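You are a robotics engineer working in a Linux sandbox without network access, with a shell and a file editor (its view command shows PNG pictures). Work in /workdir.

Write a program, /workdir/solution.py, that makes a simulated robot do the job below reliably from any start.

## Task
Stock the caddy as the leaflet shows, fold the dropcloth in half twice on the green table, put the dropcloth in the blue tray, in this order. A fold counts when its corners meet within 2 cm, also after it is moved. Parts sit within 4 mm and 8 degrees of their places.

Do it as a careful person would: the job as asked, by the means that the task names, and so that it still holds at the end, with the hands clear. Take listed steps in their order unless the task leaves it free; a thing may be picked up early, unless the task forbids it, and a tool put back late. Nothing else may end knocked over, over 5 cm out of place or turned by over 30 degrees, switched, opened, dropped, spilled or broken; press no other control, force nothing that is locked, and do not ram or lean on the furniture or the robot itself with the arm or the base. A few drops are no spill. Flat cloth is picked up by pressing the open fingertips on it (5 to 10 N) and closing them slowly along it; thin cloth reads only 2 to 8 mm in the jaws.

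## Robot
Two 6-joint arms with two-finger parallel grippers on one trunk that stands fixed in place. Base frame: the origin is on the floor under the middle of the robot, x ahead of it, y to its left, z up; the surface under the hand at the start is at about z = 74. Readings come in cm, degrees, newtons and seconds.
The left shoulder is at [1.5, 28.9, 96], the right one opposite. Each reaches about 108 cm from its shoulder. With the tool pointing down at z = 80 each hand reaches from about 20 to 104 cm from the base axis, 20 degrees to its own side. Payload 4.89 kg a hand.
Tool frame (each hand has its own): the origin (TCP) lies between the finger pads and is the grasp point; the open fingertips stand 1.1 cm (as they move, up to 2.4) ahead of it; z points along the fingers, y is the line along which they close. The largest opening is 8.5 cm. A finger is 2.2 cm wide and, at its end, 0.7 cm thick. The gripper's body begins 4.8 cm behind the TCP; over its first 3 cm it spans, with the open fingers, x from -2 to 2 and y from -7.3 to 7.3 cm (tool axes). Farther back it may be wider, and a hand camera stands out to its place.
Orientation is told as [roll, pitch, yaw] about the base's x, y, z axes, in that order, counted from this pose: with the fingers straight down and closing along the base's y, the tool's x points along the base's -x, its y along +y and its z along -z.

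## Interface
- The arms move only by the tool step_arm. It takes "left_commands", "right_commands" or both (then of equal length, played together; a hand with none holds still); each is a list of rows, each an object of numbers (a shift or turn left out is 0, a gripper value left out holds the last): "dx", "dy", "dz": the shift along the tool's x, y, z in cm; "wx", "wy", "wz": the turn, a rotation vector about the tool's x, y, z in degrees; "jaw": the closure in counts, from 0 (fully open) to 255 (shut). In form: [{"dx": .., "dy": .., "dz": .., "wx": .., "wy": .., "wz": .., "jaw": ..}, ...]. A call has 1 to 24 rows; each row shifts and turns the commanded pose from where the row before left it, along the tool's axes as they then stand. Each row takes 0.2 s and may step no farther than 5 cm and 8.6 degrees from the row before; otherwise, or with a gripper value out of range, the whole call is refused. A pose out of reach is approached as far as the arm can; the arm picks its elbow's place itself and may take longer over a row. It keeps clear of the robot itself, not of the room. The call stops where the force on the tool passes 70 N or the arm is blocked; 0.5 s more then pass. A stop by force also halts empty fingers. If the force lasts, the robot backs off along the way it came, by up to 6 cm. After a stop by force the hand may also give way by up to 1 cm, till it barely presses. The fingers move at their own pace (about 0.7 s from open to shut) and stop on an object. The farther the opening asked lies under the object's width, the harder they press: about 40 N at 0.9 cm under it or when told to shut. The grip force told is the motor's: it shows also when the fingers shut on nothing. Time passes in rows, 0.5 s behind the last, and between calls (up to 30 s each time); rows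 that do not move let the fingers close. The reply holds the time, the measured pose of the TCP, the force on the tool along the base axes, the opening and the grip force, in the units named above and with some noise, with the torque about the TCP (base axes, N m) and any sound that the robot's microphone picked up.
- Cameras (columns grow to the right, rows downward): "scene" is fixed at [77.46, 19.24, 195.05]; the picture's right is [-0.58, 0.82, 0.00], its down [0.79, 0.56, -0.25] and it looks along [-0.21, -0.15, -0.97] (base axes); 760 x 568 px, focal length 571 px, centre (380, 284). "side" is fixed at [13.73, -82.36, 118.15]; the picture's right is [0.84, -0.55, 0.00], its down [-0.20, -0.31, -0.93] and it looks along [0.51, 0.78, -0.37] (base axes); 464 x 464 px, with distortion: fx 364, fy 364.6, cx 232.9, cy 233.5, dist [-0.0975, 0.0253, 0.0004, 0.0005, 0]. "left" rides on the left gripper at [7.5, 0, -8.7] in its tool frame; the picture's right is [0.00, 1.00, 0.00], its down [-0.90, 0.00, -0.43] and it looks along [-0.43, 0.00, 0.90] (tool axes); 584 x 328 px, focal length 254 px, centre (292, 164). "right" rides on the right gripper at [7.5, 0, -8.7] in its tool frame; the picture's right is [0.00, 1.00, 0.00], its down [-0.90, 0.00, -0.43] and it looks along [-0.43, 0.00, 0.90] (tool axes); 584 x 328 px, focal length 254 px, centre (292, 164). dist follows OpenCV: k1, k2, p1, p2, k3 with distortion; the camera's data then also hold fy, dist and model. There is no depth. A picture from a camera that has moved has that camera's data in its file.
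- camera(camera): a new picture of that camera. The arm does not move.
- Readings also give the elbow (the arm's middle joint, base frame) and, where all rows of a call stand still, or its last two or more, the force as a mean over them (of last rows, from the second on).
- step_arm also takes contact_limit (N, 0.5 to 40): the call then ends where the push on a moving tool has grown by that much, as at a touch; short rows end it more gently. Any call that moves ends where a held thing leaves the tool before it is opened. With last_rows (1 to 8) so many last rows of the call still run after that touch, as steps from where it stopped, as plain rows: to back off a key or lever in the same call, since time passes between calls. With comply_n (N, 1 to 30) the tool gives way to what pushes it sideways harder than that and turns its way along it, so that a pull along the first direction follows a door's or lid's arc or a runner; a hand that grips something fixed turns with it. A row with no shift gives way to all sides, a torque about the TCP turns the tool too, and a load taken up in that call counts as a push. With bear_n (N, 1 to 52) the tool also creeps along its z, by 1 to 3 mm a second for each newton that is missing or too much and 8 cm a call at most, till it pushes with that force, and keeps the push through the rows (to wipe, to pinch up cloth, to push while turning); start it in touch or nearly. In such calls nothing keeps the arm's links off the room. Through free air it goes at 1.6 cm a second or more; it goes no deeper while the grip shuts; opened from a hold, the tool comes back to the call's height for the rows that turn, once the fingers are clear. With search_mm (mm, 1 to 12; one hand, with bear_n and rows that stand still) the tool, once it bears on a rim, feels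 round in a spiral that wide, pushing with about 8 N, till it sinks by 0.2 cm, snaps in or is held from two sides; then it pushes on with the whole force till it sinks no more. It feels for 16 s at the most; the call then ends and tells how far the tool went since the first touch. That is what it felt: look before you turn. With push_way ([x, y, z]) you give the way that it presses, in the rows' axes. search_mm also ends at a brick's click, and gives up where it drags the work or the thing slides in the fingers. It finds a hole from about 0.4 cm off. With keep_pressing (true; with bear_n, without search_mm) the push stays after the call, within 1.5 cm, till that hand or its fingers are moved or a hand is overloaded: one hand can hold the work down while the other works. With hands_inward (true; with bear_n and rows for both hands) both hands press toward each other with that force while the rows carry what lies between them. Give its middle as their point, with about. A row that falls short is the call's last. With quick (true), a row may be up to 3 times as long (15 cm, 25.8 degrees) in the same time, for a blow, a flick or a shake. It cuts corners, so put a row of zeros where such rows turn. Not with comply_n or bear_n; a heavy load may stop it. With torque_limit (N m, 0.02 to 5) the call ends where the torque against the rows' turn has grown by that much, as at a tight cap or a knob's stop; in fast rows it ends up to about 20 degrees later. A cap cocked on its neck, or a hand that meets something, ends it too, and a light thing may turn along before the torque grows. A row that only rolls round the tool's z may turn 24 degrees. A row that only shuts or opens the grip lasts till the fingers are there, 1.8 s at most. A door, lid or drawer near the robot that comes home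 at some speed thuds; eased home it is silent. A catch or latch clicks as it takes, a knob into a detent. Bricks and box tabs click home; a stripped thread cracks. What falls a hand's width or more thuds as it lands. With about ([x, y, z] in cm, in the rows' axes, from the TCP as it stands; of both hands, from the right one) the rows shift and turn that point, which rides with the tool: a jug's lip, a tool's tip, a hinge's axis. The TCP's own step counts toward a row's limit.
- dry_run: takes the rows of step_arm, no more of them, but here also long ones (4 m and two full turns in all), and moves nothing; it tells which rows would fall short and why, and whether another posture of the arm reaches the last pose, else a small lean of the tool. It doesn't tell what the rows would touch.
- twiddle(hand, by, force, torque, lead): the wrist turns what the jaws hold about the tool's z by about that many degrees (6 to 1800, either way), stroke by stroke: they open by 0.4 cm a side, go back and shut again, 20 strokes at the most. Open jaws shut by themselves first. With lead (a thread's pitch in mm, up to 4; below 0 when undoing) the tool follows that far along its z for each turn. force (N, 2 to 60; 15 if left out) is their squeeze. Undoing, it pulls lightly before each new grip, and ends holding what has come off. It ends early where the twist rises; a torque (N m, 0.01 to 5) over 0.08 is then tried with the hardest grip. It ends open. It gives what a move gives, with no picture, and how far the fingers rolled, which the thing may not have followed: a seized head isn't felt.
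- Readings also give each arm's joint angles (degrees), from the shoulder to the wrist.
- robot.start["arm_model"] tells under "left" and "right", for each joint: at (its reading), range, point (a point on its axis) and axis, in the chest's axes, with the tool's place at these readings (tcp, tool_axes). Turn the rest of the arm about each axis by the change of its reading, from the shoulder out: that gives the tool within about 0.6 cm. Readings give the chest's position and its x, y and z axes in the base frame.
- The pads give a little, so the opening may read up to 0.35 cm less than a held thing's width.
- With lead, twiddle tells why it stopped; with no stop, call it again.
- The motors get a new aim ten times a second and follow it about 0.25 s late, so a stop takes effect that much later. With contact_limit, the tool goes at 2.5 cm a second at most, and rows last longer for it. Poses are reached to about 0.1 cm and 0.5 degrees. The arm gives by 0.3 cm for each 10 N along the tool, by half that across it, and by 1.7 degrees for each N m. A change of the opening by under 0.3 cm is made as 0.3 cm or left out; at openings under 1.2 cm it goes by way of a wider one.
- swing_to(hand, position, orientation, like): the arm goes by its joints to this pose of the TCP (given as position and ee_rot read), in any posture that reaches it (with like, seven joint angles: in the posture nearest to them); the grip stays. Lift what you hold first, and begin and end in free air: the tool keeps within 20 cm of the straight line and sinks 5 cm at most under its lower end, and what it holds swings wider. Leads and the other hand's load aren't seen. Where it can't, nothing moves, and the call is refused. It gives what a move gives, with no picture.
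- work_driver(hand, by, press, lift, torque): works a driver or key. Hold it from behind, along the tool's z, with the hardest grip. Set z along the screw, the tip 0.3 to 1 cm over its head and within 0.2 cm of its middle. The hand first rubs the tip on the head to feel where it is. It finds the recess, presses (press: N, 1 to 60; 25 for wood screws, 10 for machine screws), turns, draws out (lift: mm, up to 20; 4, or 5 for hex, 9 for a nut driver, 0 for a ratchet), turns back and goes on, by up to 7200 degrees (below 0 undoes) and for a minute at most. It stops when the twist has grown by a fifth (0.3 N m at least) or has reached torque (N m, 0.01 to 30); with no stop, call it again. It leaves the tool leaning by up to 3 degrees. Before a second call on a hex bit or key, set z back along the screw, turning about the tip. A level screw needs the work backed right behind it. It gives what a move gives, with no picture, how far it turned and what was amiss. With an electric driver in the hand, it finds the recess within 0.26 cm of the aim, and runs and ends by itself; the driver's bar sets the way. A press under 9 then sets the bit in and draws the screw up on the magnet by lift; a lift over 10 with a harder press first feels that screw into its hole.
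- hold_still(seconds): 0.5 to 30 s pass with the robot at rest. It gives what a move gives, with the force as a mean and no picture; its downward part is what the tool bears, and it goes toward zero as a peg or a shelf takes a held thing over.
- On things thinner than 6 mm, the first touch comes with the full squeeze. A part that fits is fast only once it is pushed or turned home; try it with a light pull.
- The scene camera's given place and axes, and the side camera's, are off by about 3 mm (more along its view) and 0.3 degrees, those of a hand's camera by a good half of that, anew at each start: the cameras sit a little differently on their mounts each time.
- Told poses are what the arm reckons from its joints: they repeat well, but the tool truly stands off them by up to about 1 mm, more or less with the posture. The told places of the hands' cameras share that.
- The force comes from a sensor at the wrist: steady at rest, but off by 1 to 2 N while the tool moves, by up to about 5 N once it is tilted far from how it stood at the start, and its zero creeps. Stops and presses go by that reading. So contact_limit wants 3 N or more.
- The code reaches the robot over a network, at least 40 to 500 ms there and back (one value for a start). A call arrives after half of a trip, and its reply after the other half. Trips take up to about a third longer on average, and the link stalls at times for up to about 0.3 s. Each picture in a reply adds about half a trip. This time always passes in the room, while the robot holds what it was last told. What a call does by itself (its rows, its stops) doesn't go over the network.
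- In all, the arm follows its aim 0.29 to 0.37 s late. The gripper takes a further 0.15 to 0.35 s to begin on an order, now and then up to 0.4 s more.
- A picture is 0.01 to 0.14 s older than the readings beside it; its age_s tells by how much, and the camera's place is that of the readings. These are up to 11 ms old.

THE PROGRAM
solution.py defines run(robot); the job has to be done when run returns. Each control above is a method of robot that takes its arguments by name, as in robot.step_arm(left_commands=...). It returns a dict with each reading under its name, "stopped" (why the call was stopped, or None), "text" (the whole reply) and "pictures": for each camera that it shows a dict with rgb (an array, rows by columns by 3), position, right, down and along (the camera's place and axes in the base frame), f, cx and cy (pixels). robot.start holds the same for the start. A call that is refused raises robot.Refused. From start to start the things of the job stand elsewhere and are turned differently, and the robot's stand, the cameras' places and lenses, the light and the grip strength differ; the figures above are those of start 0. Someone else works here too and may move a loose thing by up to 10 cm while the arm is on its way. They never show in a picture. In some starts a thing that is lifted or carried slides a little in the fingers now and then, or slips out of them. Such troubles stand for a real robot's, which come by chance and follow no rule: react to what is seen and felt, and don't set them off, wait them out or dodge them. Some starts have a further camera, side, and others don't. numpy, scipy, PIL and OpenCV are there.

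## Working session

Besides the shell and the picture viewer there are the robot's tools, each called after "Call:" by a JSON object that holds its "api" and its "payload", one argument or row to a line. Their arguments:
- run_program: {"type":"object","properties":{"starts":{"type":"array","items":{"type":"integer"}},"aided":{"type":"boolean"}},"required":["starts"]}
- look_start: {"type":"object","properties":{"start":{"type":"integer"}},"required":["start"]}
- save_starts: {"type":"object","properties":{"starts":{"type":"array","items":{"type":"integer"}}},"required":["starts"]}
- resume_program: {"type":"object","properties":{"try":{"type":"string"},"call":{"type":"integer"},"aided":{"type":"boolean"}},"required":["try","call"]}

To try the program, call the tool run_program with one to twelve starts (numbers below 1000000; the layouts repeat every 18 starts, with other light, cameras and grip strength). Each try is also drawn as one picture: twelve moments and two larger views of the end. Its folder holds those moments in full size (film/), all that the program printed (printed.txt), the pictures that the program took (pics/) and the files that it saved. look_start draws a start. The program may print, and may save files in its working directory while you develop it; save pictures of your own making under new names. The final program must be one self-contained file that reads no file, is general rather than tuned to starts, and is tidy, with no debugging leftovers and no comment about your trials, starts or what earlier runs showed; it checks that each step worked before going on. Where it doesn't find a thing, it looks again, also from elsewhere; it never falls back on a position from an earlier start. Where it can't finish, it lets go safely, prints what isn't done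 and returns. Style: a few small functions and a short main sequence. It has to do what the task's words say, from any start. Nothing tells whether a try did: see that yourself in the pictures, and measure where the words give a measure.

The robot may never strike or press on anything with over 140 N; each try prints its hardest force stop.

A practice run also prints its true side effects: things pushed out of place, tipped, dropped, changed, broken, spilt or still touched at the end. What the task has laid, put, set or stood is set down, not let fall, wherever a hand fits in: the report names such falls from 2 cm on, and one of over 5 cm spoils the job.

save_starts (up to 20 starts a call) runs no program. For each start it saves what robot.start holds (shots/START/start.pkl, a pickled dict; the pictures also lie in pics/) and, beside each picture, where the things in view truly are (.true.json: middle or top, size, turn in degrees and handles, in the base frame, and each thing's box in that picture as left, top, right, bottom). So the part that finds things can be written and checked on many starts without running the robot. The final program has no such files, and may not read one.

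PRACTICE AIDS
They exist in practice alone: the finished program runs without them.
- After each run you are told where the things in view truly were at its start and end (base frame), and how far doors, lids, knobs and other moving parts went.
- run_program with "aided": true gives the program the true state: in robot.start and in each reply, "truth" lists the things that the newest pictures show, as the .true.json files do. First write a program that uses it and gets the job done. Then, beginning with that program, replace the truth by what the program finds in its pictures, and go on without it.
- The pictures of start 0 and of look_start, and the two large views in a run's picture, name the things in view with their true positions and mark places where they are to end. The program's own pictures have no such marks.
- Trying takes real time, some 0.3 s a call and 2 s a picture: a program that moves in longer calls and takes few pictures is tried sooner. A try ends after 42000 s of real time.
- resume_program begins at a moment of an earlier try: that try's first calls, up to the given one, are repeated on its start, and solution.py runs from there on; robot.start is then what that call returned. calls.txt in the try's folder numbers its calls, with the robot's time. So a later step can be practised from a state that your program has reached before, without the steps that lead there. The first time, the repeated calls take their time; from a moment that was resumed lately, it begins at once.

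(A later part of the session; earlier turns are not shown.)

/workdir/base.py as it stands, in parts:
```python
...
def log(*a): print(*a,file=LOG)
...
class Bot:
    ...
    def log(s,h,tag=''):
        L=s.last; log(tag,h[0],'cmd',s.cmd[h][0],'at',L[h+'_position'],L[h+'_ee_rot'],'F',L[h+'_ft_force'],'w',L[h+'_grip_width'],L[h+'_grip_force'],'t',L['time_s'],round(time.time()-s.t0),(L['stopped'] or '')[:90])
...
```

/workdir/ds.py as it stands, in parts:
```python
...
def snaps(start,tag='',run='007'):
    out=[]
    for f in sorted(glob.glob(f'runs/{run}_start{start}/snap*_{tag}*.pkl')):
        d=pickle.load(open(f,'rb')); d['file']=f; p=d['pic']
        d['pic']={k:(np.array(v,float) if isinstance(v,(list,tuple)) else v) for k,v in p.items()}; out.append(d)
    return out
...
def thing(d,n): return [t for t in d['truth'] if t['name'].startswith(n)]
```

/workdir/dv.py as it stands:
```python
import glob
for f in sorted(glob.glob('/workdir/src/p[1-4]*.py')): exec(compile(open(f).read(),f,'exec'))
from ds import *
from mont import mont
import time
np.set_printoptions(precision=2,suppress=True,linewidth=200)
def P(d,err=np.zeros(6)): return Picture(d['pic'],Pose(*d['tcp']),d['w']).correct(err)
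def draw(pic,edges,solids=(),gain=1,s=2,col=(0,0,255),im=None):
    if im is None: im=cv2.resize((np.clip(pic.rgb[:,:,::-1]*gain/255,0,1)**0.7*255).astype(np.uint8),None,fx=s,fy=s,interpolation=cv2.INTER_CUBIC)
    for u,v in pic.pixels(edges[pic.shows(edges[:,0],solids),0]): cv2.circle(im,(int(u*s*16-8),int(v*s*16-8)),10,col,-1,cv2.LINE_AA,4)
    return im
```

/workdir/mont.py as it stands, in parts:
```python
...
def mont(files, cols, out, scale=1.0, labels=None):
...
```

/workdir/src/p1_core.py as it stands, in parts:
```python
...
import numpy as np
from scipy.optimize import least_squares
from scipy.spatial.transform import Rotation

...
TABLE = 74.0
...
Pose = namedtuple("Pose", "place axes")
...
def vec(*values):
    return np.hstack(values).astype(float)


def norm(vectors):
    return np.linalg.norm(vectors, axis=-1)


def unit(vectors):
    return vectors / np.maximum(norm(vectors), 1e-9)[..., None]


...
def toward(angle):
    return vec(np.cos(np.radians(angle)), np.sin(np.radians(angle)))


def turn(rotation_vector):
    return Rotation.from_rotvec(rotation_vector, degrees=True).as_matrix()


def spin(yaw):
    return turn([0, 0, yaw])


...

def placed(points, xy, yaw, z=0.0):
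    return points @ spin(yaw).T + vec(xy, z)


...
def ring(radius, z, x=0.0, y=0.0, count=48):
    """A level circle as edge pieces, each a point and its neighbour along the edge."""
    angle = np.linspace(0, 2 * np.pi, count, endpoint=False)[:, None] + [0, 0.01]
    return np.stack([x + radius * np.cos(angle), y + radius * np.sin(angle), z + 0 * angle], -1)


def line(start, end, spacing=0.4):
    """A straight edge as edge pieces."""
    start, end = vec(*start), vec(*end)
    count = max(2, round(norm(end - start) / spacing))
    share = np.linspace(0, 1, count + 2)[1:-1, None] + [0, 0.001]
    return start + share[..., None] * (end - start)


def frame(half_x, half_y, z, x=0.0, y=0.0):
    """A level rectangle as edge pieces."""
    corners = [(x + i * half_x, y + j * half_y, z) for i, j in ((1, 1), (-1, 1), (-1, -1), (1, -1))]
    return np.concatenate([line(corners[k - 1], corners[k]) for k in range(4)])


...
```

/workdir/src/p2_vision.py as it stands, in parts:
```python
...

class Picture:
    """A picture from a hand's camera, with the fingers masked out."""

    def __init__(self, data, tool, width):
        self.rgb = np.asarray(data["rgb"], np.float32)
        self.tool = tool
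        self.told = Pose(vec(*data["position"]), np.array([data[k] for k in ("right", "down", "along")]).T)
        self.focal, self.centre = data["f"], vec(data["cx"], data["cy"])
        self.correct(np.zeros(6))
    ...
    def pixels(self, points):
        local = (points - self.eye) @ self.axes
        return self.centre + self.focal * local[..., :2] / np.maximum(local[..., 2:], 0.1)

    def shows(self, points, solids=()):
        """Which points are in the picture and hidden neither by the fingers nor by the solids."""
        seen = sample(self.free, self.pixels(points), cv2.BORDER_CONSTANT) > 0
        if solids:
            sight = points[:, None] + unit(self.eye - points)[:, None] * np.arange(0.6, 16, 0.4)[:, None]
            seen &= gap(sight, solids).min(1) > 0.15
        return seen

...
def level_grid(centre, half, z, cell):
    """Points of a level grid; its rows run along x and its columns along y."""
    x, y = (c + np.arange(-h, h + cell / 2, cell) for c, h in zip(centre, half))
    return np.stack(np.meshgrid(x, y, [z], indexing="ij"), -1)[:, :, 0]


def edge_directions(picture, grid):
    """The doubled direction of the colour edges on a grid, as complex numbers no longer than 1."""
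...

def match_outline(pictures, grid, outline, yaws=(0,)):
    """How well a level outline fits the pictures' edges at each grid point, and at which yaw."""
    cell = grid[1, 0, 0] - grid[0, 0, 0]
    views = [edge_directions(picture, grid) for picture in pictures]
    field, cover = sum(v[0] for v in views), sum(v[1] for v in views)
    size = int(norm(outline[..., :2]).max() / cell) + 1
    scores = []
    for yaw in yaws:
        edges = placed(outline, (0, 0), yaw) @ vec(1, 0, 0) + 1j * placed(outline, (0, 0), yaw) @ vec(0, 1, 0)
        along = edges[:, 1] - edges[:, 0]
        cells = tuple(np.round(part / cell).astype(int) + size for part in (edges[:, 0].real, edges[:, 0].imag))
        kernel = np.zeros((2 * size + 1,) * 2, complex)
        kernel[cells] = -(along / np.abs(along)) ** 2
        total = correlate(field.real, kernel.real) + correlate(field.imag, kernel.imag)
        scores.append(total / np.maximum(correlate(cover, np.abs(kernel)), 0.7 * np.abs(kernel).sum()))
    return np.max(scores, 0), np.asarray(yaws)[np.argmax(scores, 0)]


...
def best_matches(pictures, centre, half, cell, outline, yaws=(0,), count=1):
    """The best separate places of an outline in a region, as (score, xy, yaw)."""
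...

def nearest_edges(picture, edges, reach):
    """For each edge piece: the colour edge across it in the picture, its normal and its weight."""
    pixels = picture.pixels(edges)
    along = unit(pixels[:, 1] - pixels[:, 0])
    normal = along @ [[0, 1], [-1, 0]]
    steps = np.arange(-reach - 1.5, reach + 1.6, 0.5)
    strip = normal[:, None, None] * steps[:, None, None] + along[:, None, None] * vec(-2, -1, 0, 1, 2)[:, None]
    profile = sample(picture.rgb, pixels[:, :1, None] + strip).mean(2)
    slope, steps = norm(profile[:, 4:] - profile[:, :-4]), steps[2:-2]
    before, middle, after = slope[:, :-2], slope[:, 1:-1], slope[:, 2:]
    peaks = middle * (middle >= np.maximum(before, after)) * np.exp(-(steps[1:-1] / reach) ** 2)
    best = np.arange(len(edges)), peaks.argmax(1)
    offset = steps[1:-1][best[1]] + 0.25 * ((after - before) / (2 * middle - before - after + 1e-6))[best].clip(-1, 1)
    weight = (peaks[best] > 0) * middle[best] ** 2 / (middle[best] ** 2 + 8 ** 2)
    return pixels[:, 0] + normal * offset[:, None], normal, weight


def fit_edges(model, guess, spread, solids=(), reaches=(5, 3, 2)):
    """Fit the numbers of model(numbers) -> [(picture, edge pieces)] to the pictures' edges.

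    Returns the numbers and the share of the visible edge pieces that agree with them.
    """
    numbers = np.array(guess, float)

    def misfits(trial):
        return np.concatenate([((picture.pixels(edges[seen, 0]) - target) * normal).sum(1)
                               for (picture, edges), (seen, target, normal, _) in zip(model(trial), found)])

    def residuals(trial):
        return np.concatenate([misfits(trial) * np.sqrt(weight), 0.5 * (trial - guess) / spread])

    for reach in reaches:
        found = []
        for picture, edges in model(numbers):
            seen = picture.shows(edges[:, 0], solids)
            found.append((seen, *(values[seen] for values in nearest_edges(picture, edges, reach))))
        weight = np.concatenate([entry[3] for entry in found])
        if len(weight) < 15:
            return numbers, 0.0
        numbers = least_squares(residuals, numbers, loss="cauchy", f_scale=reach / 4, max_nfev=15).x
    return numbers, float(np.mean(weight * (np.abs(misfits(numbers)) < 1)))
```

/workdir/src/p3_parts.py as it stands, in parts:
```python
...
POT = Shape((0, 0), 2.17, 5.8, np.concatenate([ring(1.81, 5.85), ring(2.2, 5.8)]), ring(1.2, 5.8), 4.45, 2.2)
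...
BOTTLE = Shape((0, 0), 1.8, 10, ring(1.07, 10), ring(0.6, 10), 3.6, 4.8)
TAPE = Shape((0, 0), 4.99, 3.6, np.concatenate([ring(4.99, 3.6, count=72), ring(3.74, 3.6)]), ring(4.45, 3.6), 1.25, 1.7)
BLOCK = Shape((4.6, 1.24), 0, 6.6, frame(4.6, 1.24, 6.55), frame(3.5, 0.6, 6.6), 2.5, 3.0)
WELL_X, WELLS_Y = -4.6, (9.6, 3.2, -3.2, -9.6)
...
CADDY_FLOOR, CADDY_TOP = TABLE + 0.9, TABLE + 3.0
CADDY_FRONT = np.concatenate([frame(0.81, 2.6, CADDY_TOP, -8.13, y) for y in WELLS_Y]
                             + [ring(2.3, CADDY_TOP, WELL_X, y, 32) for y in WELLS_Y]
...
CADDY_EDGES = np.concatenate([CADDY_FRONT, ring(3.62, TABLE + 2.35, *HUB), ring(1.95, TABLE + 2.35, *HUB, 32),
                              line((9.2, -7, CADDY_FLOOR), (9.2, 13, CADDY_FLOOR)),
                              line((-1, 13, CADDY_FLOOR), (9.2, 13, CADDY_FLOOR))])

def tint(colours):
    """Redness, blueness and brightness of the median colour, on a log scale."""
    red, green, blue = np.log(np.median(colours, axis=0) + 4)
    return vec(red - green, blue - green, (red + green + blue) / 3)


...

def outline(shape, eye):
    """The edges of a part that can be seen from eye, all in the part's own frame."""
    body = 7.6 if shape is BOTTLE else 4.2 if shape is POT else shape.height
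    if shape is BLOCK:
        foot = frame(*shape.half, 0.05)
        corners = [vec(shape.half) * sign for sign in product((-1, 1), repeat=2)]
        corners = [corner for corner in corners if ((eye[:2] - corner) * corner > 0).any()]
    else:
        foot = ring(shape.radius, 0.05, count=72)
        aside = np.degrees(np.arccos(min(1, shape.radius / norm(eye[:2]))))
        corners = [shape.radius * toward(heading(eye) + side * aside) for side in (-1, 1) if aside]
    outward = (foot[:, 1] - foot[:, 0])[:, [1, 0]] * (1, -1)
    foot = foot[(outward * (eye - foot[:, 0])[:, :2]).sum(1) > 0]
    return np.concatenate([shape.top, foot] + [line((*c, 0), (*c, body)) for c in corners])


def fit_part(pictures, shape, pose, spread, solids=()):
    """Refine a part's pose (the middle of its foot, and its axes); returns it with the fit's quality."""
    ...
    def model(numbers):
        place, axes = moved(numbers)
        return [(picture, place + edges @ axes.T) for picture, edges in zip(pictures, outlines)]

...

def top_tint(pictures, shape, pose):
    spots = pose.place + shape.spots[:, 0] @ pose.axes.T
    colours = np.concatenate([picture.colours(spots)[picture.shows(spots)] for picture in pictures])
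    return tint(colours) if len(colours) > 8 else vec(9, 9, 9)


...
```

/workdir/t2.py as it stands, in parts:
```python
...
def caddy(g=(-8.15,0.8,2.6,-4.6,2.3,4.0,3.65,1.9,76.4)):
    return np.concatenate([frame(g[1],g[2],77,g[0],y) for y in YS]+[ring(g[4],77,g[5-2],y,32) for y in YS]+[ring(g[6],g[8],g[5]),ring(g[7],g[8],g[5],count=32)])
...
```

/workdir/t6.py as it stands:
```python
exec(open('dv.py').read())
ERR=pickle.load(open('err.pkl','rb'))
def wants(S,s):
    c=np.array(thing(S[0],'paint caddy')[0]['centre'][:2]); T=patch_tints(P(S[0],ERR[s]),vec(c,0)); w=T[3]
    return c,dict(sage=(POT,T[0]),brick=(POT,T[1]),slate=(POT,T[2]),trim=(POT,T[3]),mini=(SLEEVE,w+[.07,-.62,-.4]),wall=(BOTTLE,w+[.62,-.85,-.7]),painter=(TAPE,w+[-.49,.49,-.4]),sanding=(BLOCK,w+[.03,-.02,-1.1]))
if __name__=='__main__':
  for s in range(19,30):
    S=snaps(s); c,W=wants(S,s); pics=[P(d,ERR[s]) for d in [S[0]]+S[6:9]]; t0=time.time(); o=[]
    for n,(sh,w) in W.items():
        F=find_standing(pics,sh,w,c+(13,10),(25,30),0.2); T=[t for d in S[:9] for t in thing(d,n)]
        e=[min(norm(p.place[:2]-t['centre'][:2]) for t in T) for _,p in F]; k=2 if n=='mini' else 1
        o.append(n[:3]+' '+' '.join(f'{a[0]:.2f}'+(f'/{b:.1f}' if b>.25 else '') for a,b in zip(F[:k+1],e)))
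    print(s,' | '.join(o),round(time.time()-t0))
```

View /workdir/v/a.png

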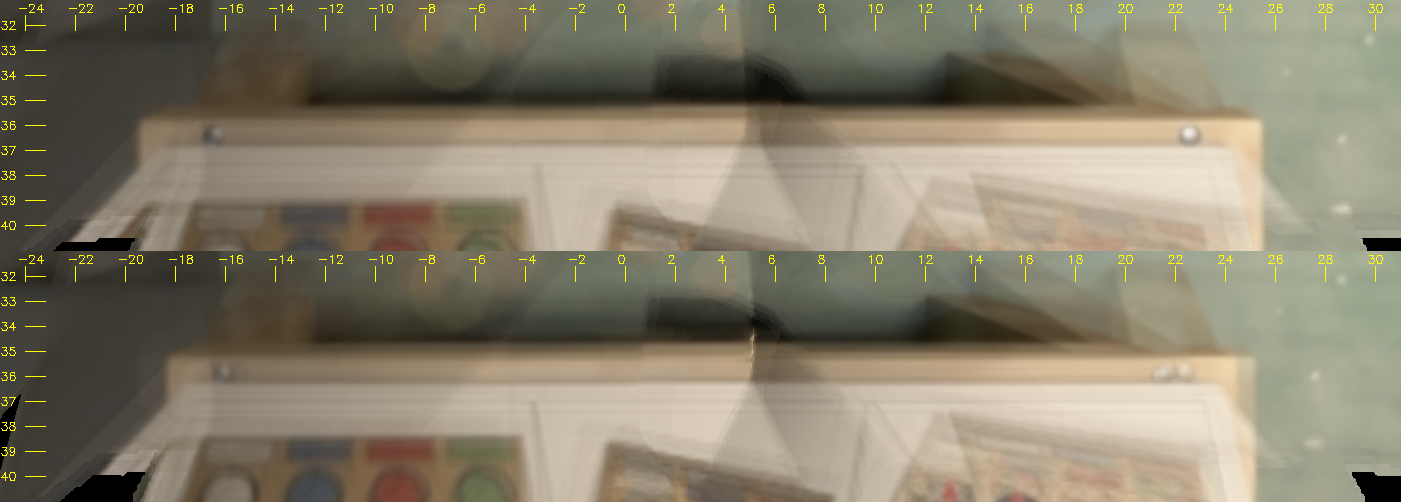

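```bash
cd /workdir && python3 - <<'E'
s=open('src/p3_parts.py').read()
a=s.index('def tint(colours)'); b=s.index('def outline(')
s=s[:a]+'''def tint(colour):
    """Redness, blueness and brightness of a colour, on a log scale."""
    red, green, blue = np.log(np.moveaxis(colour, -1, 0) + 4)
    return np.stack([red - green, blue - green, (red + green + blue) / 3], -1)


def patch_tints(picture, caddy):
    """The tints of the colour patches in front of the wells."""
    spots = [placed(frame(0.4, 2, CADDY_TOP, -8.13, y)[:, 0], caddy[:2], caddy[2]) for y in WELLS_Y]
    return tint(np.array([np.median(picture.colours(points), axis=0) for points in spots]))


'''+s[b:]
a=s.index('def top_tint(')
s=s[:a]+'''def best_fit(pictures, shape, poses, spread, solids=()):
    """Fit a part from one guess after another until a fit is clearly good."""
    best = poses[0], 0.0
    for pose in poses:
        best = max(best, fit_part(pictures, shape, pose, spread, solids), key=lambda fit: fit[1])
        if best[1] > GOOD_FIT:
            break
    return best


def colour_miss(pictures, shape, pose, wanted):
    """How far the colour of a part's top is from the wanted tint, glare allowed for; up to 1 is a match."""
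    spots = pose.place + shape.spots[:, 0] @ pose.axes.T
    colours = np.concatenate([picture.colours(spots)[picture.shows(spots)] for picture in pictures])
    if len(colours) < 8:
        return np.inf
    seen, ratios = np.median(colours, axis=0), np.exp([wanted[0], 0, wanted[1]])
    expected = tint(np.minimum(ratios * np.max((seen + 4) / ratios) - 4, 250))
    allowed = vec(0.4, 0.65, 9) if shape is BOTTLE else vec(0.1, 0.12, 1) if shape is BLOCK else vec(0.15, 0.19, 2)
    return norm((tint(seen) - vec(expected[:2], wanted[2])) / allowed)


def find_standing(pictures, shape, wanted, centre, half, cell):
    """Upright parts of this shape and tint in a region, best first, as (score, pose)."""
    yaws = range(-90, 90, 4) if shape is BLOCK else (0,)
    found = []
    for score, xy, yaw in best_matches(pictures, centre, half, cell, shape.top + vec(0, 0, TABLE), yaws, 12):
        poses = [Pose(vec(xy + shift, TABLE), spin(yaw)) for shift in around(0.45)]
        if score > 0.15 and colour_miss(pictures, shape, poses[0], wanted) < 1:
            pose, quality = best_fit(pictures, shape, poses, (1, 1, 0.02, 0.1, 0.1, 5))
            found.append((score + quality, pose))
    return sorted(found, key=lambda entry: -entry[0])


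def around(distance):
    return [vec(0, 0)] + [distance * toward(angle) for angle in (0, 180, 90, 270, 45, 225, 135, 315)]


def find_in_hand(picture, shape, held):
    """A held part's pose in the tool frame, starting from its last known one, and the fit's quality."""
    tool = picture.tool
    guesses = [Pose(turn([0, lean, 0]) @ held.place + (shift, 0, slide), turn([0, lean, 0]) @ held.axes)
               for lean in (0, -8, 8, -16, 16) for slide in (0, 0.6, 1.2) for shift in (0, -0.4, 0.4)]
    pose, quality = best_fit([picture], shape, [compose(tool, guess) for guess in guesses], (0.5, 0.5, 0.2, 2, 2, 3))
    return relative(tool, pose), quality


def find_furniture(pictures, caddy):
    """The table's near right corner and the middle of the leaflet shelf's front edge."""
    corner = np.concatenate([line((0, 0, TABLE), (0, 50, TABLE)), line((0, 0, TABLE), (35, 0, TABLE))])
    front = np.concatenate([line((0, -22, SHELF_TOP), (0, 22, SHELF_TOP)),
                            line((1.05, -20, SHELF_TOP), (1.05, 20, SHELF_TOP))])
    end = np.concatenate([line((0, 22.4, SHELF_TOP), (3.5, 22.4, SHELF_TOP), 0.2),
                          line((0, -22.4, SHELF_TOP), (2, -22.4, SHELF_TOP), 0.2),
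                          line((0, 20.4, SHELF_TOP), (0, 22.4, SHELF_TOP), 0.2)])
    table = best_matches(pictures, caddy[:2] + (-22, -27), (11.5, 13), 0.25, corner)[0]
    shelf = best_matches(pictures, table[1] + (48, 22), (8, 2), 0.15, front)[0]
    shelf = best_matches(pictures, shelf[1], (0.15, 10), 0.15, end)[0]
    return table, shelf

'''
s=s.replace("CADDY_FRONT =","SHELF_TOP = TABLE + 10.0\nGOOD_FIT = 0.72\nCADDY_FRONT =",1)
open('src/p3_parts.py','w').write(s)
s=open('src/p1_core.py').read()
s=s.replace('''def placed(''','''def compose(outer, inner):
    return Pose(outer.place + outer.axes @ inner.place, outer.axes @ inner.axes)


def relative(origin, pose):
    return Pose(origin.axes.T @ (pose.place - origin.place), origin.axes.T @ pose.axes)


def placed(''')
open('src/p1_core.py','w').write(s)
E
cat > t7.py <<'E'
exec(open('t6.py').read().split('if __name__')[0])
from collections import defaultdict
D=defaultdict(list)
for s in range(19,30):
    S=snaps(s); c,W=wants(S,s); pics=[P(d,ERR[s]) for d in [S[0]]+S[6:9]]; o=[]
    t,sh=find_furniture(pics,c); print(s,round(t[0],2),t[1]-c,round(sh[0],2),sh[1]-c,end=' ')
    off=fit_edges(lambda m:[(P(d,ERR[s]),placed(CADDY_EDGES,m[:2],m[2])) for d in S[1:3]],vec(c,0),vec(1,1,3))[0][:2]-c
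    for n,(sh,w) in W.items():
        F=find_standing(pics,sh,w,c+(12,11),(24,31),0.2); T=[t for d in S[:9] for t in thing(d,n)]
        e=[min(norm(p.place[:2]-t['centre'][:2]) for t in T) for _,p in F]; k=2 if n=='mini' else 1
        if len(F)<k or max(e[:k])>.25: print('BAD',n,e,end=' ')
        if len(F)>k and F[k][0]>.8: print(n[:3],f'{F[k-1][0]:.2f} {F[k][0]:.2f}/{e[k]:.1f}',end=' ')
    print()
    for d in S:
        if '_' not in d['tag']: continue
        k,n=d['tag'].split('_'); sh,w=W[n]; p=P(d,ERR[s]); T=thing(d,n)
        if not T or k=='done': continue
        t=min(T,key=lambda t:norm(vec(*t['centre'][:2])-p.tool.place[:2])); true=vec(t['centre'][:2]+off,t['centre'][2]-sh.height/2)
        if t['tilt']>3 or norm(true[:2]-p.tool.place[:2])>8: continue
        if k=='hover':
            F=find_standing([p],sh,w,true[:2]+(.7,-.4),(2,2),0.1)
            if not F: print('none',d['file']); continue
            q,pose=F[0]
        else:
            pose,q=find_in_hand(p,sh,relative(p.tool,Pose(true+(.1,.1,0),spin(t['yaw']+90)))); pose=compose(p.tool,pose)
        e=vec(p.tool.axes.T@(pose.place-true),np.degrees((p.tool.axes.T@pose.axes[:,2])[:2]),q); D[k,n if sh is not POT else 'pot'].append(e)
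        if norm(e[:2])>.17: print('  ',d['file'][5:],e)
for k in sorted(D): v=np.array(D[k]); print(k,len(v),v.mean(0),v.std(0),v[:,-1].min().round(2))
E
python3 t7.py
```

```text
19 0.72 [-13.4 -19.9] 0.68 [35.7   2.95] BAD sage [np.float64(30.30302027260616), np.float64(0.09837104487039179), np.float64(26.05993982603483)] sag 1.68 1.61/0.1 bri 1.71 1.68/20.3 sla 1.72 1.68/43.8 tri 1.68 0.94/0.6 min 1.74 1.33/30.2 wal 1.57 1.14/16.6 san 1.37 1.30/38.1 
   007_start19/snap011_hover_sanding.pkl [-0.18  0.04  0.2   0.26  0.02  1.49]
   007_start19/snap012_grip_sanding.pkl [-0.21  0.04  0.22  1.48 -0.15  0.84]
   007_start19/snap013_held_sanding.pkl [-0.28  0.03  0.25  1.2  -0.6   0.8 ]
   007_start19/snap016_grip_painter.pkl [-0.77  0.17  0.82  6.71 -2.95  0.68]
   007_start19/snap017_held_painter.pkl [-0.25 -0.06  1.34 -0.85 -0.76  0.62]
   007_start19/snap035_hover_brick.pkl [ 0.94 -0.49 -0.37  1.94 -0.43  0.57]
20 0.64 [-19.15 -19.9 ] 0.19 [35.05  2.95] BAD sage [np.float64(12.061894695692887), np.float64(0.09859030675379912)] sag 1.53 1.45/0.1 bri 1.59 1.53/7.3 sla 1.58 1.53/20.0 wal 1.46 1.18/33.3 san 1.33 1.02/1.2 
   007_start20/snap012_grip_sanding.pkl [-0.38  0.   -0.13  1.23 -0.04  0.83]
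   007_start20/snap016_grip_painter.pkl [-0.42 -0.11  0.43  3.73  1.69  0.71]
   007_start20/snap017_held_painter.pkl [-0.16  0.08  1.15 -0.76  1.09  0.65]
   007_start20/snap039_hover_slate.pkl [-0.02 -0.17  0.    0.32  0.48  1.77]
21 0.54 [-13.4 -19.9] 0.63 [35.7   2.95] wal 1.44 1.19/41.8 san 1.29 1.00/30.1 
   007_start21/snap016_grip_painter.pkl [-0.42  0.17  0.58  3.43 -2.32  0.57]
   007_start21/snap017_held_painter.pkl [-0.46  0.11  0.56  3.46 -2.4   0.56]
22 0.67 [-13.4  -19.65] 0.3 [34.65  3.2 ] sag 1.70 1.70/41.2 BAD brick [np.float64(27.089756199676632), np.float64(0.06208946234030523)] bri 1.70 1.66/0.1 BAD slate [np.float64(47.1399515020054), np.float64(0.022066737786666502)] sla 1.70 1.66/0.0 wal 1.54 1.14/18.8 san 1.55 1.09/1.1 
   007_start22/snap012_grip_sanding.pkl [ -0.42   0.07   0.35 -27.96  -0.24   0.9 ]
   007_start22/snap040_grip_slate.pkl [-0.24  0.05  0.24  0.71 -0.74  0.63]
23 0.61 [-13.4 -19.9] 0.65 [35.85  3.1 ] sag 1.63 1.58/11.7 bri 1.69 1.58/13.2 sla 1.72 1.58/20.4 BAD wall [np.float64(12.538599408103488), np.float64(33.641551064289175), np.float64(13.847626951735297), np.float64(32.91407479138506)] wal 1.14 1.12/33.6 san 1.46 1.13/33.6 
   007_start23/snap016_grip_painter.pkl [-0.44 -0.16  0.47  4.33  2.44  0.73]
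   007_start23/snap017_held_painter.pkl [-0.55 -0.09  0.62  5.7   3.23  0.67]
24 0.64 [-13.4 -19.9] 0.62 [35.7  3.1] BAD sage [np.float64(20.962512946880526), np.float64(0.10689849352166172), np.float64(41.561843331288784)] sag 1.56 1.52/0.1 bri 1.75 1.56/10.6 sla 1.57 1.56/20.0 wal 1.58 1.10/18.6 
   007_start24/snap012_grip_sanding.pkl [-0.26  0.04  0.14  1.51  0.01  0.77]
   007_start24/snap013_held_sanding.pkl [-0.32 -0.    0.16  1.66  0.35  0.83]
   007_start24/snap016_grip_painter.pkl [-0.42 -0.13  0.44  3.42  1.    0.75]
   007_start24/snap017_held_painter.pkl [-0.24  0.02  0.99 -0.49  1.22  0.67]
25 0.59 [-13.4 -19.9] 0.24 [34.95  2.95] BAD wall [np.float64(15.615372706717817), np.float64(11.40736059780814), np.float64(27.90698557058621), np.float64(19.437442785136195), np.float64(31.149502326834018), np.float64(30.147804641017267)] wal 1.10 1.09/11.4 
   007_start25/snap012_grip_sanding.pkl [-0.36  0.05  0.27  1.27 -0.24  0.87]
   007_start25/snap013_held_sanding.pkl [-0.36 -0.01  0.29  1.5   0.13  0.81]
   007_start25/snap016_grip_painter.pkl [-0.66 -0.05  0.7   5.67  1.81  0.71]
   007_start25/snap041_held_slate.pkl [ 0.22  0.08 -0.01 -2.08 -0.18  0.81]
26 0.66 [-13.4 -19.9] 0.66 [35.7   2.95] BAD sage [np.float64(16.419886714564715), np.float64(0.1705115569382523)] sag 1.61 1.54/0.2 bri 1.73 1.61/18.9 sla 1.71 1.61/26.5 wal 1.52 1.08/26.6 san 1.41 1.37/38.9 
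   007_start26/snap013_held_sanding.pkl [ 0.53 -0.03 -0.27 -4.02  0.34  0.7 ]
   007_start26/snap017_held_painter.pkl [-0.47  0.06  0.54  2.98 -1.82  0.61]
27 0.67 [-13.4 -19.9] 0.72 [35.85  3.1 ] sag 1.66 1.55/7.7 bri 1.66 1.55/11.2 tri 1.55 0.82/36.0 wal 1.55 1.19/34.0 
   007_start27/snap012_grip_sanding.pkl [-0.23  0.01  0.12  1.16 -0.36  0.82]
   007_start27/snap013_held_sanding.pkl [-0.32  0.01  0.19  1.35  0.17  0.8 ]
   007_start27/snap016_grip_painter.pkl [-0.29  0.09  1.25 -1.    1.    0.72]
   007_start27/snap017_held_painter.pkl [-0.67 -0.14  0.63  5.72  3.46  0.68]
   007_start27/snap021_held_wall.pkl [-0.19  0.03  0.14 -0.78 -0.07  0.8 ]
28 0.74 [-13.4  -19.65] 0.67 [35.7  3.2] BAD sage [np.float64(19.754685190586926), np.float64(0.12236074587531803), np.float64(19.180618299869966)] sag 1.64 1.62/0.1 bri 1.71 1.64/14.1 BAD slate [np.float64(24.762125376465423), np.float64(0.09305825637485902)] sla 1.64 1.62/0.1 min 1.80 1.01/36.7 wal 1.57 1.11/40.0 san 1.58 1.41/36.8 
   007_start28/snap012_grip_sanding.pkl [-0.26 -0.09  0.13  1.2  -0.15  0.86]
   007_start28/snap013_held_sanding.pkl [-0.28 -0.01  0.16  1.46 -0.09  0.79]
   007_start28/snap016_grip_painter.pkl [-0.44  0.11  0.47  3.28 -2.3   0.77]
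29 0.46 [-13.4 -19.9] 0.66 [35.7  3.1] sag 1.74 1.54/24.3 bri 1.65 1.54/14.2 sla 1.71 1.54/26.8 wal 1.49 1.07/15.1 
   007_start29/snap012_grip_sanding.pkl [-0.2   0.06  0.18  1.37  0.42  0.83]
   007_start29/snap016_grip_painter.pkl [-0.39 -0.09  0.49  3.45  2.03  0.76]
   007_start29/snap017_held_painter.pkl [-0.13  0.13  1.12 -0.96  1.02  0.68]
   007_start29/snap037_held_brick.pkl [ 0.52  0.01 -0.15 -2.57 -0.1   0.85]
('grip', 'mini') 20 [-0.01 -0.01  0.03  0.09 -0.01  0.9 ] [0.05 0.05 0.05 0.3  0.33 0.04] 0.8
('grip', 'painter') 10 [-0.44 -0.01  0.66  3.13  0.21  0.71] [0.17 0.12 0.26 2.48 1.93 0.06] 0.57
('grip', 'pot') 40 [-0.04 -0.01  0.08 -0.08  0.13  0.82] [0.05 0.06 0.04 0.25 0.36 0.09] 0.53
('grip', 'sanding') 11 [-0.2   0.01  0.13 -1.66 -0.08  0.87] [0.15 0.06 0.12 8.33 0.24 0.05] 0.77
('grip', 'wall') 10 [-0.1  -0.01  0.17 -0.72  0.05  0.77] [0.03 0.02 0.07 0.61 0.24 0.04] 0.66
('held', 'mini') 20 [-0.03  0.    0.09 -0.13 -0.01  0.88] [0.05 0.04 0.06 0.44 0.26 0.03] 0.8
('held', 'painter') 10 [-0.32  0.01  0.82  1.39  0.38  0.68] [0.19 0.08 0.35 2.64 1.89 0.1 ] 0.56
('held', 'pot') 39 [ 0.02  0.01  0.02 -0.33 -0.12  0.84] [0.1  0.04 0.05 0.51 0.26 0.06] 0.68
('held', 'sanding') 11 [-0.13  0.02  0.05 -2.22 -0.01  0.83] [0.24 0.05 0.24 8.42 0.39 0.08] 0.7
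('held', 'wall') 10 [-0.12  0.02  0.17 -0.58 -0.01  0.79] [0.03 0.03 0.04 0.26 0.22 0.03] 0.71
('hover', 'mini') 20 [-0.01 -0.01  0.02  0.32  0.1   1.7 ] [0.05 0.04 0.05 0.19 0.18 0.07] 1.57
('hover', 'painter') 10 [-0.01 -0.    0.    0.26 -0.3   1.76] [0.03 0.05 0.02 0.16 0.3  0.1 ] 1.54
('hover', 'pot') 41 [ 0.03 -0.05 -0.    0.1   0.23  1.73] [0.15 0.09 0.06 0.33 0.47 0.2 ] 0.57
('hover', 'sanding') 10 [-0.06  0.03  0.12  0.19  0.07  1.44] [0.07 0.04 0.13 0.1  0.33 0.1 ] 1.24
('hover', 'wall') 10 [ 0.02 -0.03  0.01  0.05  0.02  1.65] [0.05 0.03 0.05 0.21 0.24 0.09] 1.52
```

```bash
cd /workdir && python3 - <<'E'
s=open('src/p2_vision.py').read()
a=s.index('def match_outline('); b=s.index('def nearest_edges(')
s=s[:a]+'''def match_level(pictures, grid, outline, yaws):
    """For each yaw and grid point: how many pieces of a level outline lie on edges, and how many are seen."""
    cell = grid[1, 0, 0] - grid[0, 0, 0]
    field, cover = map(sum, zip(*(edge_directions(picture, grid) for picture in pictures)))
    size = int(norm(outline[..., :2]).max() / cell) + 1
    sums = []
    for yaw in yaws:
        edges = placed(outline, (0, 0), yaw)
        along = unit(edges[:, 1] - edges[:, 0]) @ (1, 1j, 0)
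        kernel = np.zeros((2 * size + 1,) * 2, complex)
        kernel[tuple(np.round(edges[:, 0, :2].T / cell).astype(int) + size)] = -along ** 2
        sums.append((correlate(field.real, kernel.real) + correlate(field.imag, kernel.imag),
                     np.maximum(correlate(cover, np.abs(kernel)), 0.7 * np.abs(kernel).sum())))
    return np.array(sums)


def correlate(image, kernel):
    return cv2.filter2D(image.astype(np.float32), -1, kernel.astype(np.float32), borderType=cv2.BORDER_CONSTANT)


def best_matches(pictures, centre, half, cell, outline, yaws=(0,), count=1):
    """The best separate places in a region for an outline made of level edges, as (score, xy, yaw)."""
    grid = level_grid(centre, np.add(half, norm(outline[..., :2]).max()), 0, cell)
    levels = np.round(outline[:, 0, 2] * 2)
    sums = sum(match_level(pictures, grid + vec(0, 0, part[:, 0, 2].mean()), part, yaws)
               for part in (outline[levels == level] for level in set(levels)))
    scores = sums[:, 0] / sums[:, 1]
    score = np.where((np.abs(grid[..., :2] - centre) <= half).all(-1), scores.max(0), -1)
    matches = []
    for _ in range(count):
        peak = np.unravel_index(score.argmax(), score.shape)
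        matches.append((score[peak], grid[peak][:2], yaws[scores.argmax(0)[peak]]))
        score[norm(grid - grid[peak]) < 1.5] = -1
    return matches


'''+s[b:]
a=s.index('    def residuals(trial)')
s=s[:a]+'''    for reach in reaches:
        found = []
        for picture, edges in model(numbers):
            seen = picture.shows(edges[:, 0], solids)
            found.append((seen, *(values[seen] for values in nearest_edges(picture, edges, reach))))
        weight = np.concatenate([entry[3] for entry in found])
        if len(weight) < 15:
            return numbers, 0.0
        for _ in range(4):
            misfit = misfits(numbers)
            slopes = np.transpose([(misfits(numbers + step) - misfit) * 100 for step in np.diag(spread) / 100])
            trust = weight / (1 + (misfit * 4 / reach) ** 2)
            curvature = slopes.T * trust @ slopes + np.eye(len(numbers)) * PRIOR_WEIGHT
            pull = slopes.T * trust @ misfit + (numbers - guess) / spread * PRIOR_WEIGHT
            numbers = numbers - np.linalg.solve(curvature, pull) * spread
    return numbers, float(np.mean(weight * (np.abs(misfits(numbers)) < 1.2)))

'''
s=s.replace("class Picture:","PRIOR_WEIGHT = 2.0\n\n\nclass Picture:")
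open('src/p2_vision.py','w').write(s)
s=open('src/p1_core.py').read().replace("from scipy.optimize import least_squares\n","")
open('src/p1_core.py','w').write(s)
s=open('src/p3_parts.py').read()
a=s.index('def colour_miss('); b=s.index('def find_standing(')
s=s[:a]+'''def colour_miss(pictures, shape, pose, wanted):
    """How far a part's colour is from the wanted tint; up to 1 is a match. Under glare its side is used."""
    def colours(edges):
        spots = pose.place + edges[:, 0] @ pose.axes.T
        return np.concatenate([picture.colours(spots)[picture.shows(spots)] for picture in pictures])

    seen = colours(shape.spots)
    if len(seen) < 8:
        return np.inf
    if np.median(seen.max(1)) > 235 and shape is not BOTTLE:
        seen = colours(ring(shape.radius / 2, shape.height / 4))
        seen = seen[seen.max(1) < 235] if (seen.max(1) < 235).any() else colours(shape.spots)
    allowed = vec(0.4, 0.75, 9) if shape is BOTTLE else vec(0.1, 0.12, 1) if shape is BLOCK else vec(0.15, 0.19, 2.5)
    return norm((tint(np.median(seen, axis=0)) - wanted) / allowed)


'''+s[b:]
s=s.replace('''line((1.05, -20, SHELF_TOP), (1.05, 20, SHELF_TOP))])''','''line((0, -22, SHELF_TOP - 1.8), (0, 22, SHELF_TOP - 1.8)),
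                            line((1.05, -20, SHELF_TOP), (1.05, 20, SHELF_TOP))])''')
open('src/p3_parts.py','w').write(s)
E
cat > t4.py <<'E'
exec(open('t6.py').read().split('if __name__')[0])
from collections import defaultdict
V=defaultdict(list)
for s in range(19,30):
    S=snaps(s); c,W=wants(S,s)
    off=fit_edges(lambda m:[(P(d,ERR[s]),placed(CADDY_EDGES,m[:2],m[2])) for d in S[1:3]],vec(c,0),vec(1,1,3))[0][:2]-c
    for d in S:
        if not d['tag'].startswith(('grip_','held_')): continue
        n=d['tag'][5:]; sh=W[n][0]; p=P(d,ERR[s]); T=thing(d,n)
        if not T: continue
        t=min(T,key=lambda t:norm(vec(*t['centre'][:2])-p.tool.place[:2])); true=vec(t['centre'][:2]+off,t['centre'][2]-sh.height/2)
        if t['tilt']>0 or norm(true[:2]-p.tool.place[:2])>8 or true[2]<73: continue
        V[n if sh is not POT else 'pot'].append((p,Pose(true,spin(t['yaw']+90))))
def geo(name,V,f,g,near=False):
    def sel(p,q):
        e=q.place+f(*g)@q.axes.T
        return (((e[:,1]-e[:,0])[:,[1,0]]*(1,-1))*(p.eye-e[:,0])[:,:2]).sum(1)>0 if near else slice(None)
    M=[sel(p,q) for p,q in V]
    n,q=fit_edges(lambda g:[(p,(q.place+f(*g)@q.axes.T)[m]) for (p,q),m in zip(V,M)],vec(*g),np.full(len(g),.3),reaches=(3,2,2)); print(name,len(V),np.round(n,3).tolist(),round(q,2))
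R=lambda r,z:ring(1,0,count=96)*[r,r,1]+[0,0,z]
if __name__=='__main__':
  geo('lid',V['pot'],R,(1.81,5.85)); geo('ring',V['pot'],R,(2.22,5.7)); geo('foot',V['pot'],lambda r:R(r,.05),(2.17,),1)
  geo('sleeve',V['mini'],R,(1.75,10)); geo('bore',V['mini'],R,(.42,9.9)); geo('foot',V['mini'],lambda r:R(r,.05),(1.75,),1)
  geo('cap',V['wall'],R,(1.07,10)); geo('shoulder',V['wall'],R,(1.8,7.7),1);geo('foot',V['wall'],lambda r:R(r,.05),(1.8,),1)
  for r in(5,3.9,3.72): geo('tape',V['painter'],lambda r:R(r,3.6),(r,))
  geo('foot',V['painter'],lambda r:R(r,.05),(5,),1)
  geo('block',V['sanding'],lambda a,b,z:frame(4.6,1.25,0)*[a/4.6,b/1.25,1]+[0,0,z],(4.6,1.25,6.6))
  ims=[]
  for n,sh,k in(('painter',TAPE,0),('painter',TAPE,3),('sanding',BLOCK,0),('wall',BOTTLE,1)):
    p,q=V[n][k]; im=draw(p,q.place+outline(sh,(p.eye-q.place)@q.axes)@q.axes.T,s=3,gain=1.3); u=int(p.pixels(q.place+(0,0,3))[0]*3); ims.append(im[200:,max(0,u-380):u+380])
  mont(ims,2,'v/a.png')
E
python3 t4.py
```

```text
lid 75 [1.81, 5.842] 0.71
ring 75 [2.185, 5.775] 0.72
foot 75 [2.166] 0.81
sleeve 35 [1.739, 9.979] 0.65
bore 35 [0.447, 9.819] 0.54
foot 35 [1.743] 0.91
cap 20 [1.052, 9.979] 0.5
shoulder 20 [1.778, 7.795] 0.62
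foot 20 [1.752] 0.83
tape 20 [5.002] 0.38
tape 20 [3.856] 0.4
tape 20 [3.745] 0.3
foot 20 [4.995] 0.6
block 21 [4.624, 1.239, 6.56] 0.62
```

View /workdir/v/a.png

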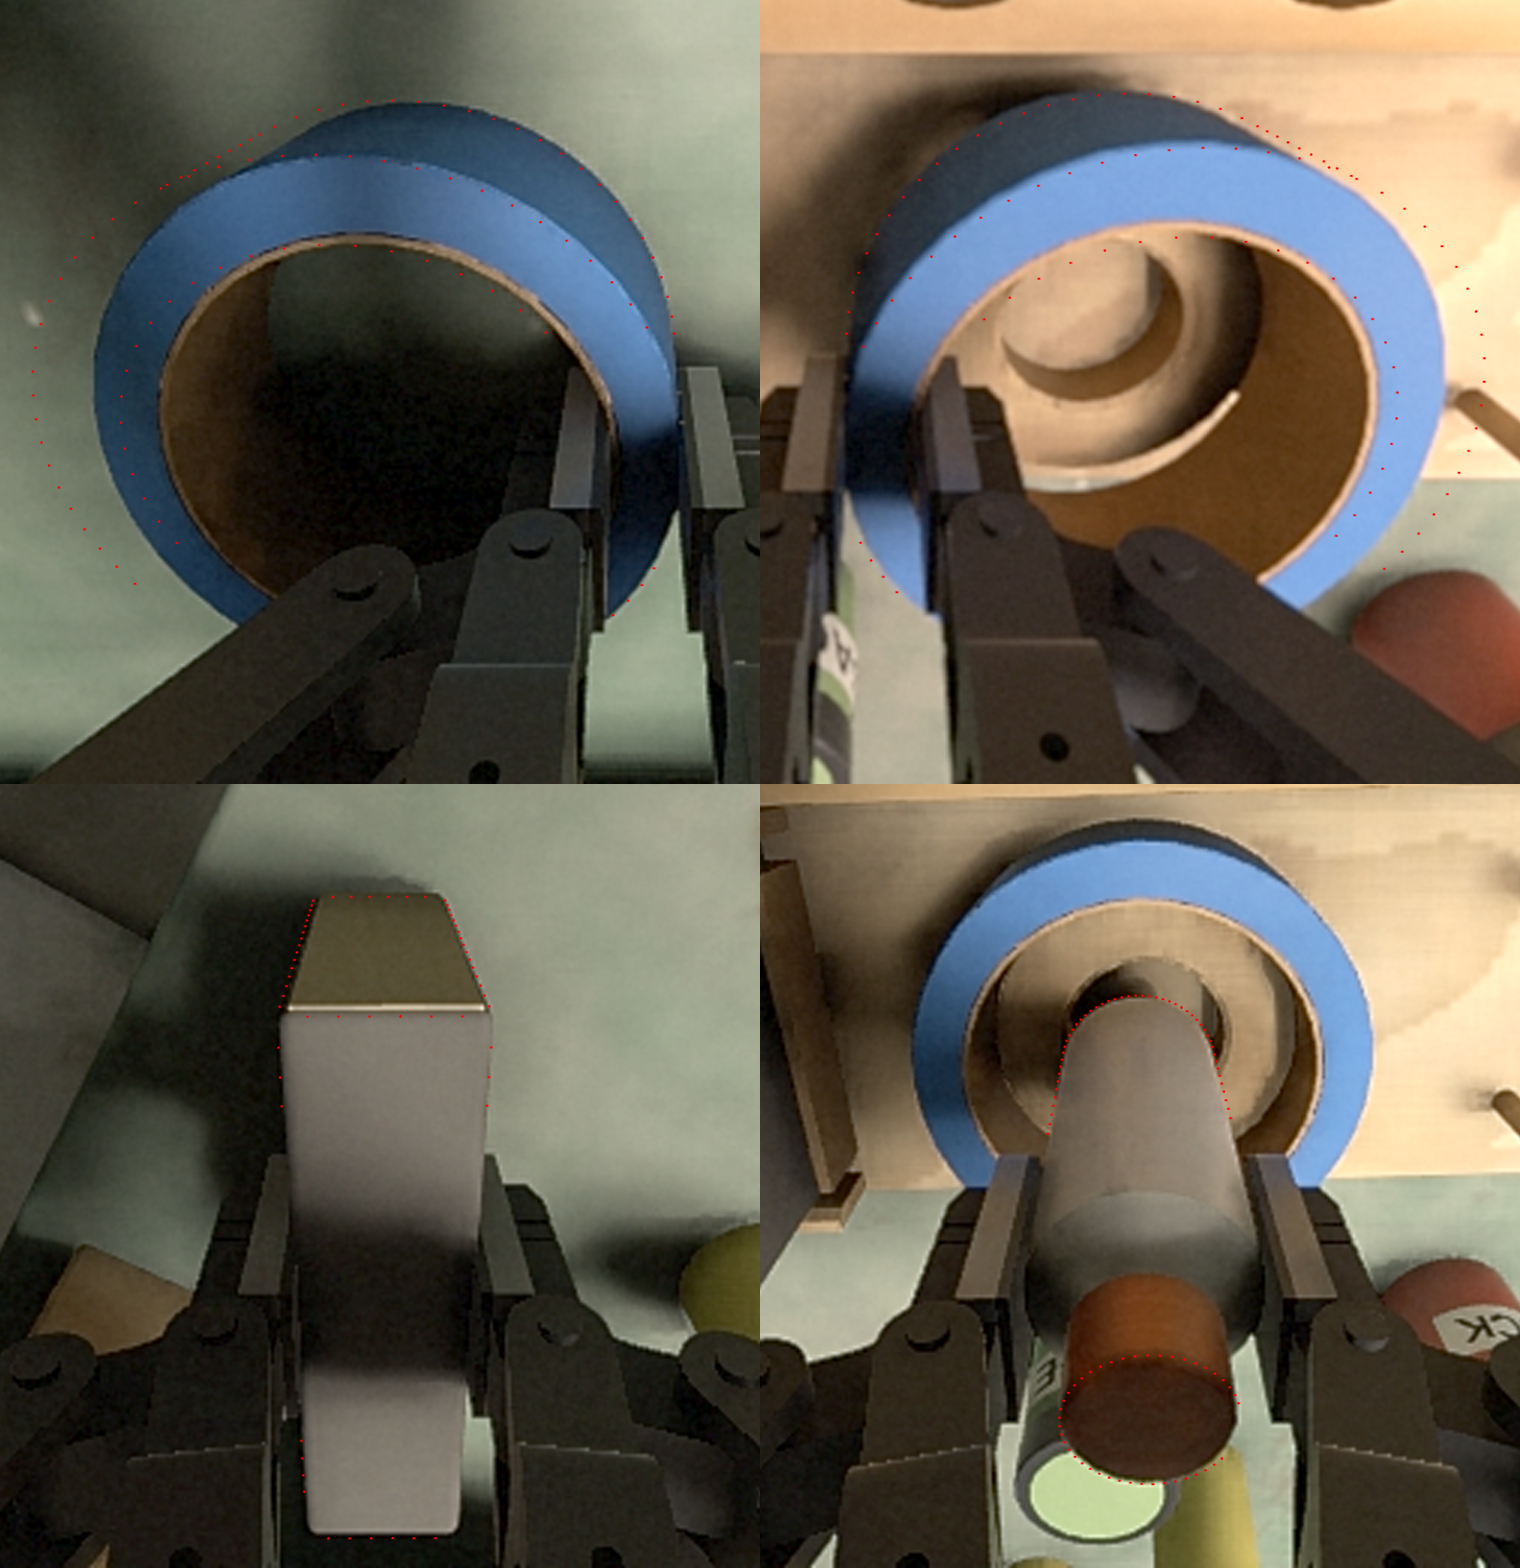

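```bash
cd /workdir && for s in 19 20 21 23 24 26 27 28 29; do echo "== $s"; sed -n '/PLAN painter/,/RESULT painter/p' runs/007_start$s/log.txt | grep -E '^(grip|insert|   foot|RESULT|search)' | sed -E 's/ cmd \[[^]]*\]//; s/ t [0-9.]+ [0-9]+//' | cut -c1-150; done | head -70; grep -h '^grip' runs/007_start19/log.txt | sed -E 's/.* w /w /'
```

```text
== 19
grip r at [79.89, -6.79, 78.51] [0.1, 0.1, -0.3] F [-0.5, 0.1, 0.7] w 1.22 43.4 
insert r at [58.11, -18.58, 80.88] [-0.2, 0.0, -0.4] F [0.5, -0.1, -0.2] w 1.22 42.3 stopped in row 6 (right hand): the force on the tool changed by a
   foot z 76.51
search r at [57.68, -18.38, 80.44] [-0.7, -0.2, -1.0] F [-4.2, 2.3, 8.3] w 1.25 42.8 
   foot z 76.07
RESULT painter [-0.4  0.1] 76.7 0 83.0
== 20
grip r at [63.39, -3.69, 78.57] [0.0, -0.3, 0.0] F [0.2, -0.1, 0.5] w 1.23 20.7 
insert r at [38.08, -27.43, 80.95] [0.3, -0.2, 0.2] F [-0.5, -0.5, -0.5] w 1.23 20.9 stopped in row 5 (right hand): the force on the tool changed by a
   foot z 76.58
search r at [38.1, -27.64, 79.68] [7.5, 0.0, 0.4] F [0.6, 0.3, 0.6] w 1.29 21.3 stopped in row 3 (right hand): it sank and bears again, or is held fro
   foot z 75.31
RESULT painter [0.  0.2] 76.7 0 41.0
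== 21
grip r at [66.49, -20.96, 78.45] [-0.1, -0.1, 0.4] F [-0.2, 0.3, 0.9] w 1.24 22.3 
insert r at [43.19, -28.65, 80.82] [-0.3, -0.1, 0.3] F [0.7, 0.6, 0.0] w 1.24 22.0 stopped in row 5 (right hand): the force on the tool changed by as 
   foot z 76.45
search r at [43.53, -28.58, 80.25] [-1.8, -0.1, -0.5] F [-0.3, -0.2, 2.9] w 1.29 22.3 stopped in row 3 (right hand): it sank and bears again, or is he
   foot z 75.88
RESULT painter [ 0.2 -0.1] 76.7 0 128.0
== 23
grip r at [65.83, -11.03, 78.52] [-0.1, 0.0, 0.0] F [0.2, 0.2, 0.7] w 1.24 21.4 
insert r at [43.08, -42.46, 80.84] [0.3, 0.2, 0.1] F [0.0, 0.2, -0.4] w 1.24 21.3 stopped in row 5 (right hand): the force on the tool changed by as m
   foot z 76.47
search r at [43.1, -42.64, 79.64] [7.8, -0.4, 0.1] F [1.4, 1.0, 0.2] w 1.27 21.9 stopped in row 3 (right hand): it sank and bears again, or is held fr
   foot z 75.27
RESULT painter [0.  0.2] 76.7 0 95.0
== 24
grip r at [82.27, -28.06, 78.48] [-0.3, -0.1, 19.9] F [0.0, 0.8, 0.7] w 1.25 17.7 
insert r at [57.97, -37.38, 80.8] [0.3, -0.1, 0.1] F [0.2, 0.7, -0.4] w 1.25 17.5 stopped in row 6 (right hand): the force on the tool changed by as m
   foot z 76.43
search r at [58.05, -37.69, 79.76] [6.1, 0.1, 0.4] F [0.1, 1.0, 3.1] w 1.33 18.4 stopped in row 3 (right hand): it sank and bears again, or is held fr
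   foot z 75.39
RESULT painter [0.  0.1] 76.7 0 79.0
== 26
grip r at [77.64, -23.38, 78.48] [-0.1, -0.1, 0.3] F [0.0, 0.2, 0.5] w 1.24 24.9 
insert r at [53.19, -28.65, 80.88] [0.1, 0.0, -0.2] F [0.2, 0.3, -0.9] w 1.24 24.5 stopped in row 5 (right hand): the force on the tool changed by as 
   foot z 76.51
search r at [53.14, -28.26, 79.81] [-7.6, 1.1, 0.2] F [0.8, -0.4, 1.1] w 1.24 25.6 stopped in row 3 (right hand): it sank and bears again, or is held 
   foot z 75.44
RESULT painter [0. 0.] 76.7 0 71.0
== 27
grip r at [75.57, -31.29, 78.36] [-0.1, -0.1, -0.3] F [-0.4, -0.1, 1.8] w 1.22 34.1 
insert r at [53.09, -42.51, 80.76] [0.2, 0.0, -0.2] F [0.6, 0.2, -0.7] w 1.22 33.5 stopped in row 6 (right hand): the force on the tool changed by as 
   foot z 76.39
search r at [53.21, -42.62, 79.71] [8.5, 0.8, 0.4] F [0.6, 0.4, 0.7] w 1.22 33.4 stopped in row 3 (right hand): it sank and bears again, or is held fr
   foot z 75.34
RESULT painter [0.1 0.2] 76.7 0 81.0
== 28
grip r at [80.56, -10.38, 78.4] [0.0, 0.1, -0.3] F [0.0, -0.4, 0.8] w 1.24 21.3 
insert r at [57.98, -33.61, 80.76] [-0.4, 0.1, -0.3] F [0.3, 0.0, -0.2] w 1.24 34.5 stopped in row 6 (right hand): the force on the tool changed by as
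   foot z 76.39
search r at [57.84, -33.29, 79.66] [-8.4, -1.1, -1.0] F [-1.0, -0.1, 0.8] w 1.24 34.6 stopped in row 3 (right hand): it sank and bears again, or is he
   foot z 75.29
RESULT painter [ 0.  -0.1] 76.7 0 -13.0
== 29
grip r at [67.16, -18.14, 78.42] [0.0, -0.4, -9.8] F [0.4, 0.8, 1.4] w 1.24 22.7 
insert r at [48.02, -37.51, 80.81] [0.3, -0.1, 0.3] F [0.1, 0.2, -0.2] w 1.24 22.1 stopped in row 6 (right hand): the force on the tool changed by as 
   foot z 76.44
search r at [48.0, -37.68, 79.67] [7.2, -0.4, 0.0] F [0.3, 0.1, 1.7] w 1.27 22.5 stopped in row 3 (right hand): it sank and bears again, or is held fr
   foot z 75.3
RESULT painter [-0.1  0.1] 76.7 0 169.0
w 2.5 33.0 t 34.4 106 
w 1.22 43.4 t 57.6 192 
w 3.49 24.8 t 96.0 380 
w 3.49 33.6 t 122.9 489 
w 3.49 33.1 t 155.8 616 
w 4.48 25.2 t 185.2 725 
w 4.45 25.7 t 223.0 908 
w 4.48 25.5 t 257.2 1052 
w 4.48 25.8 t 282.1 1127 
```

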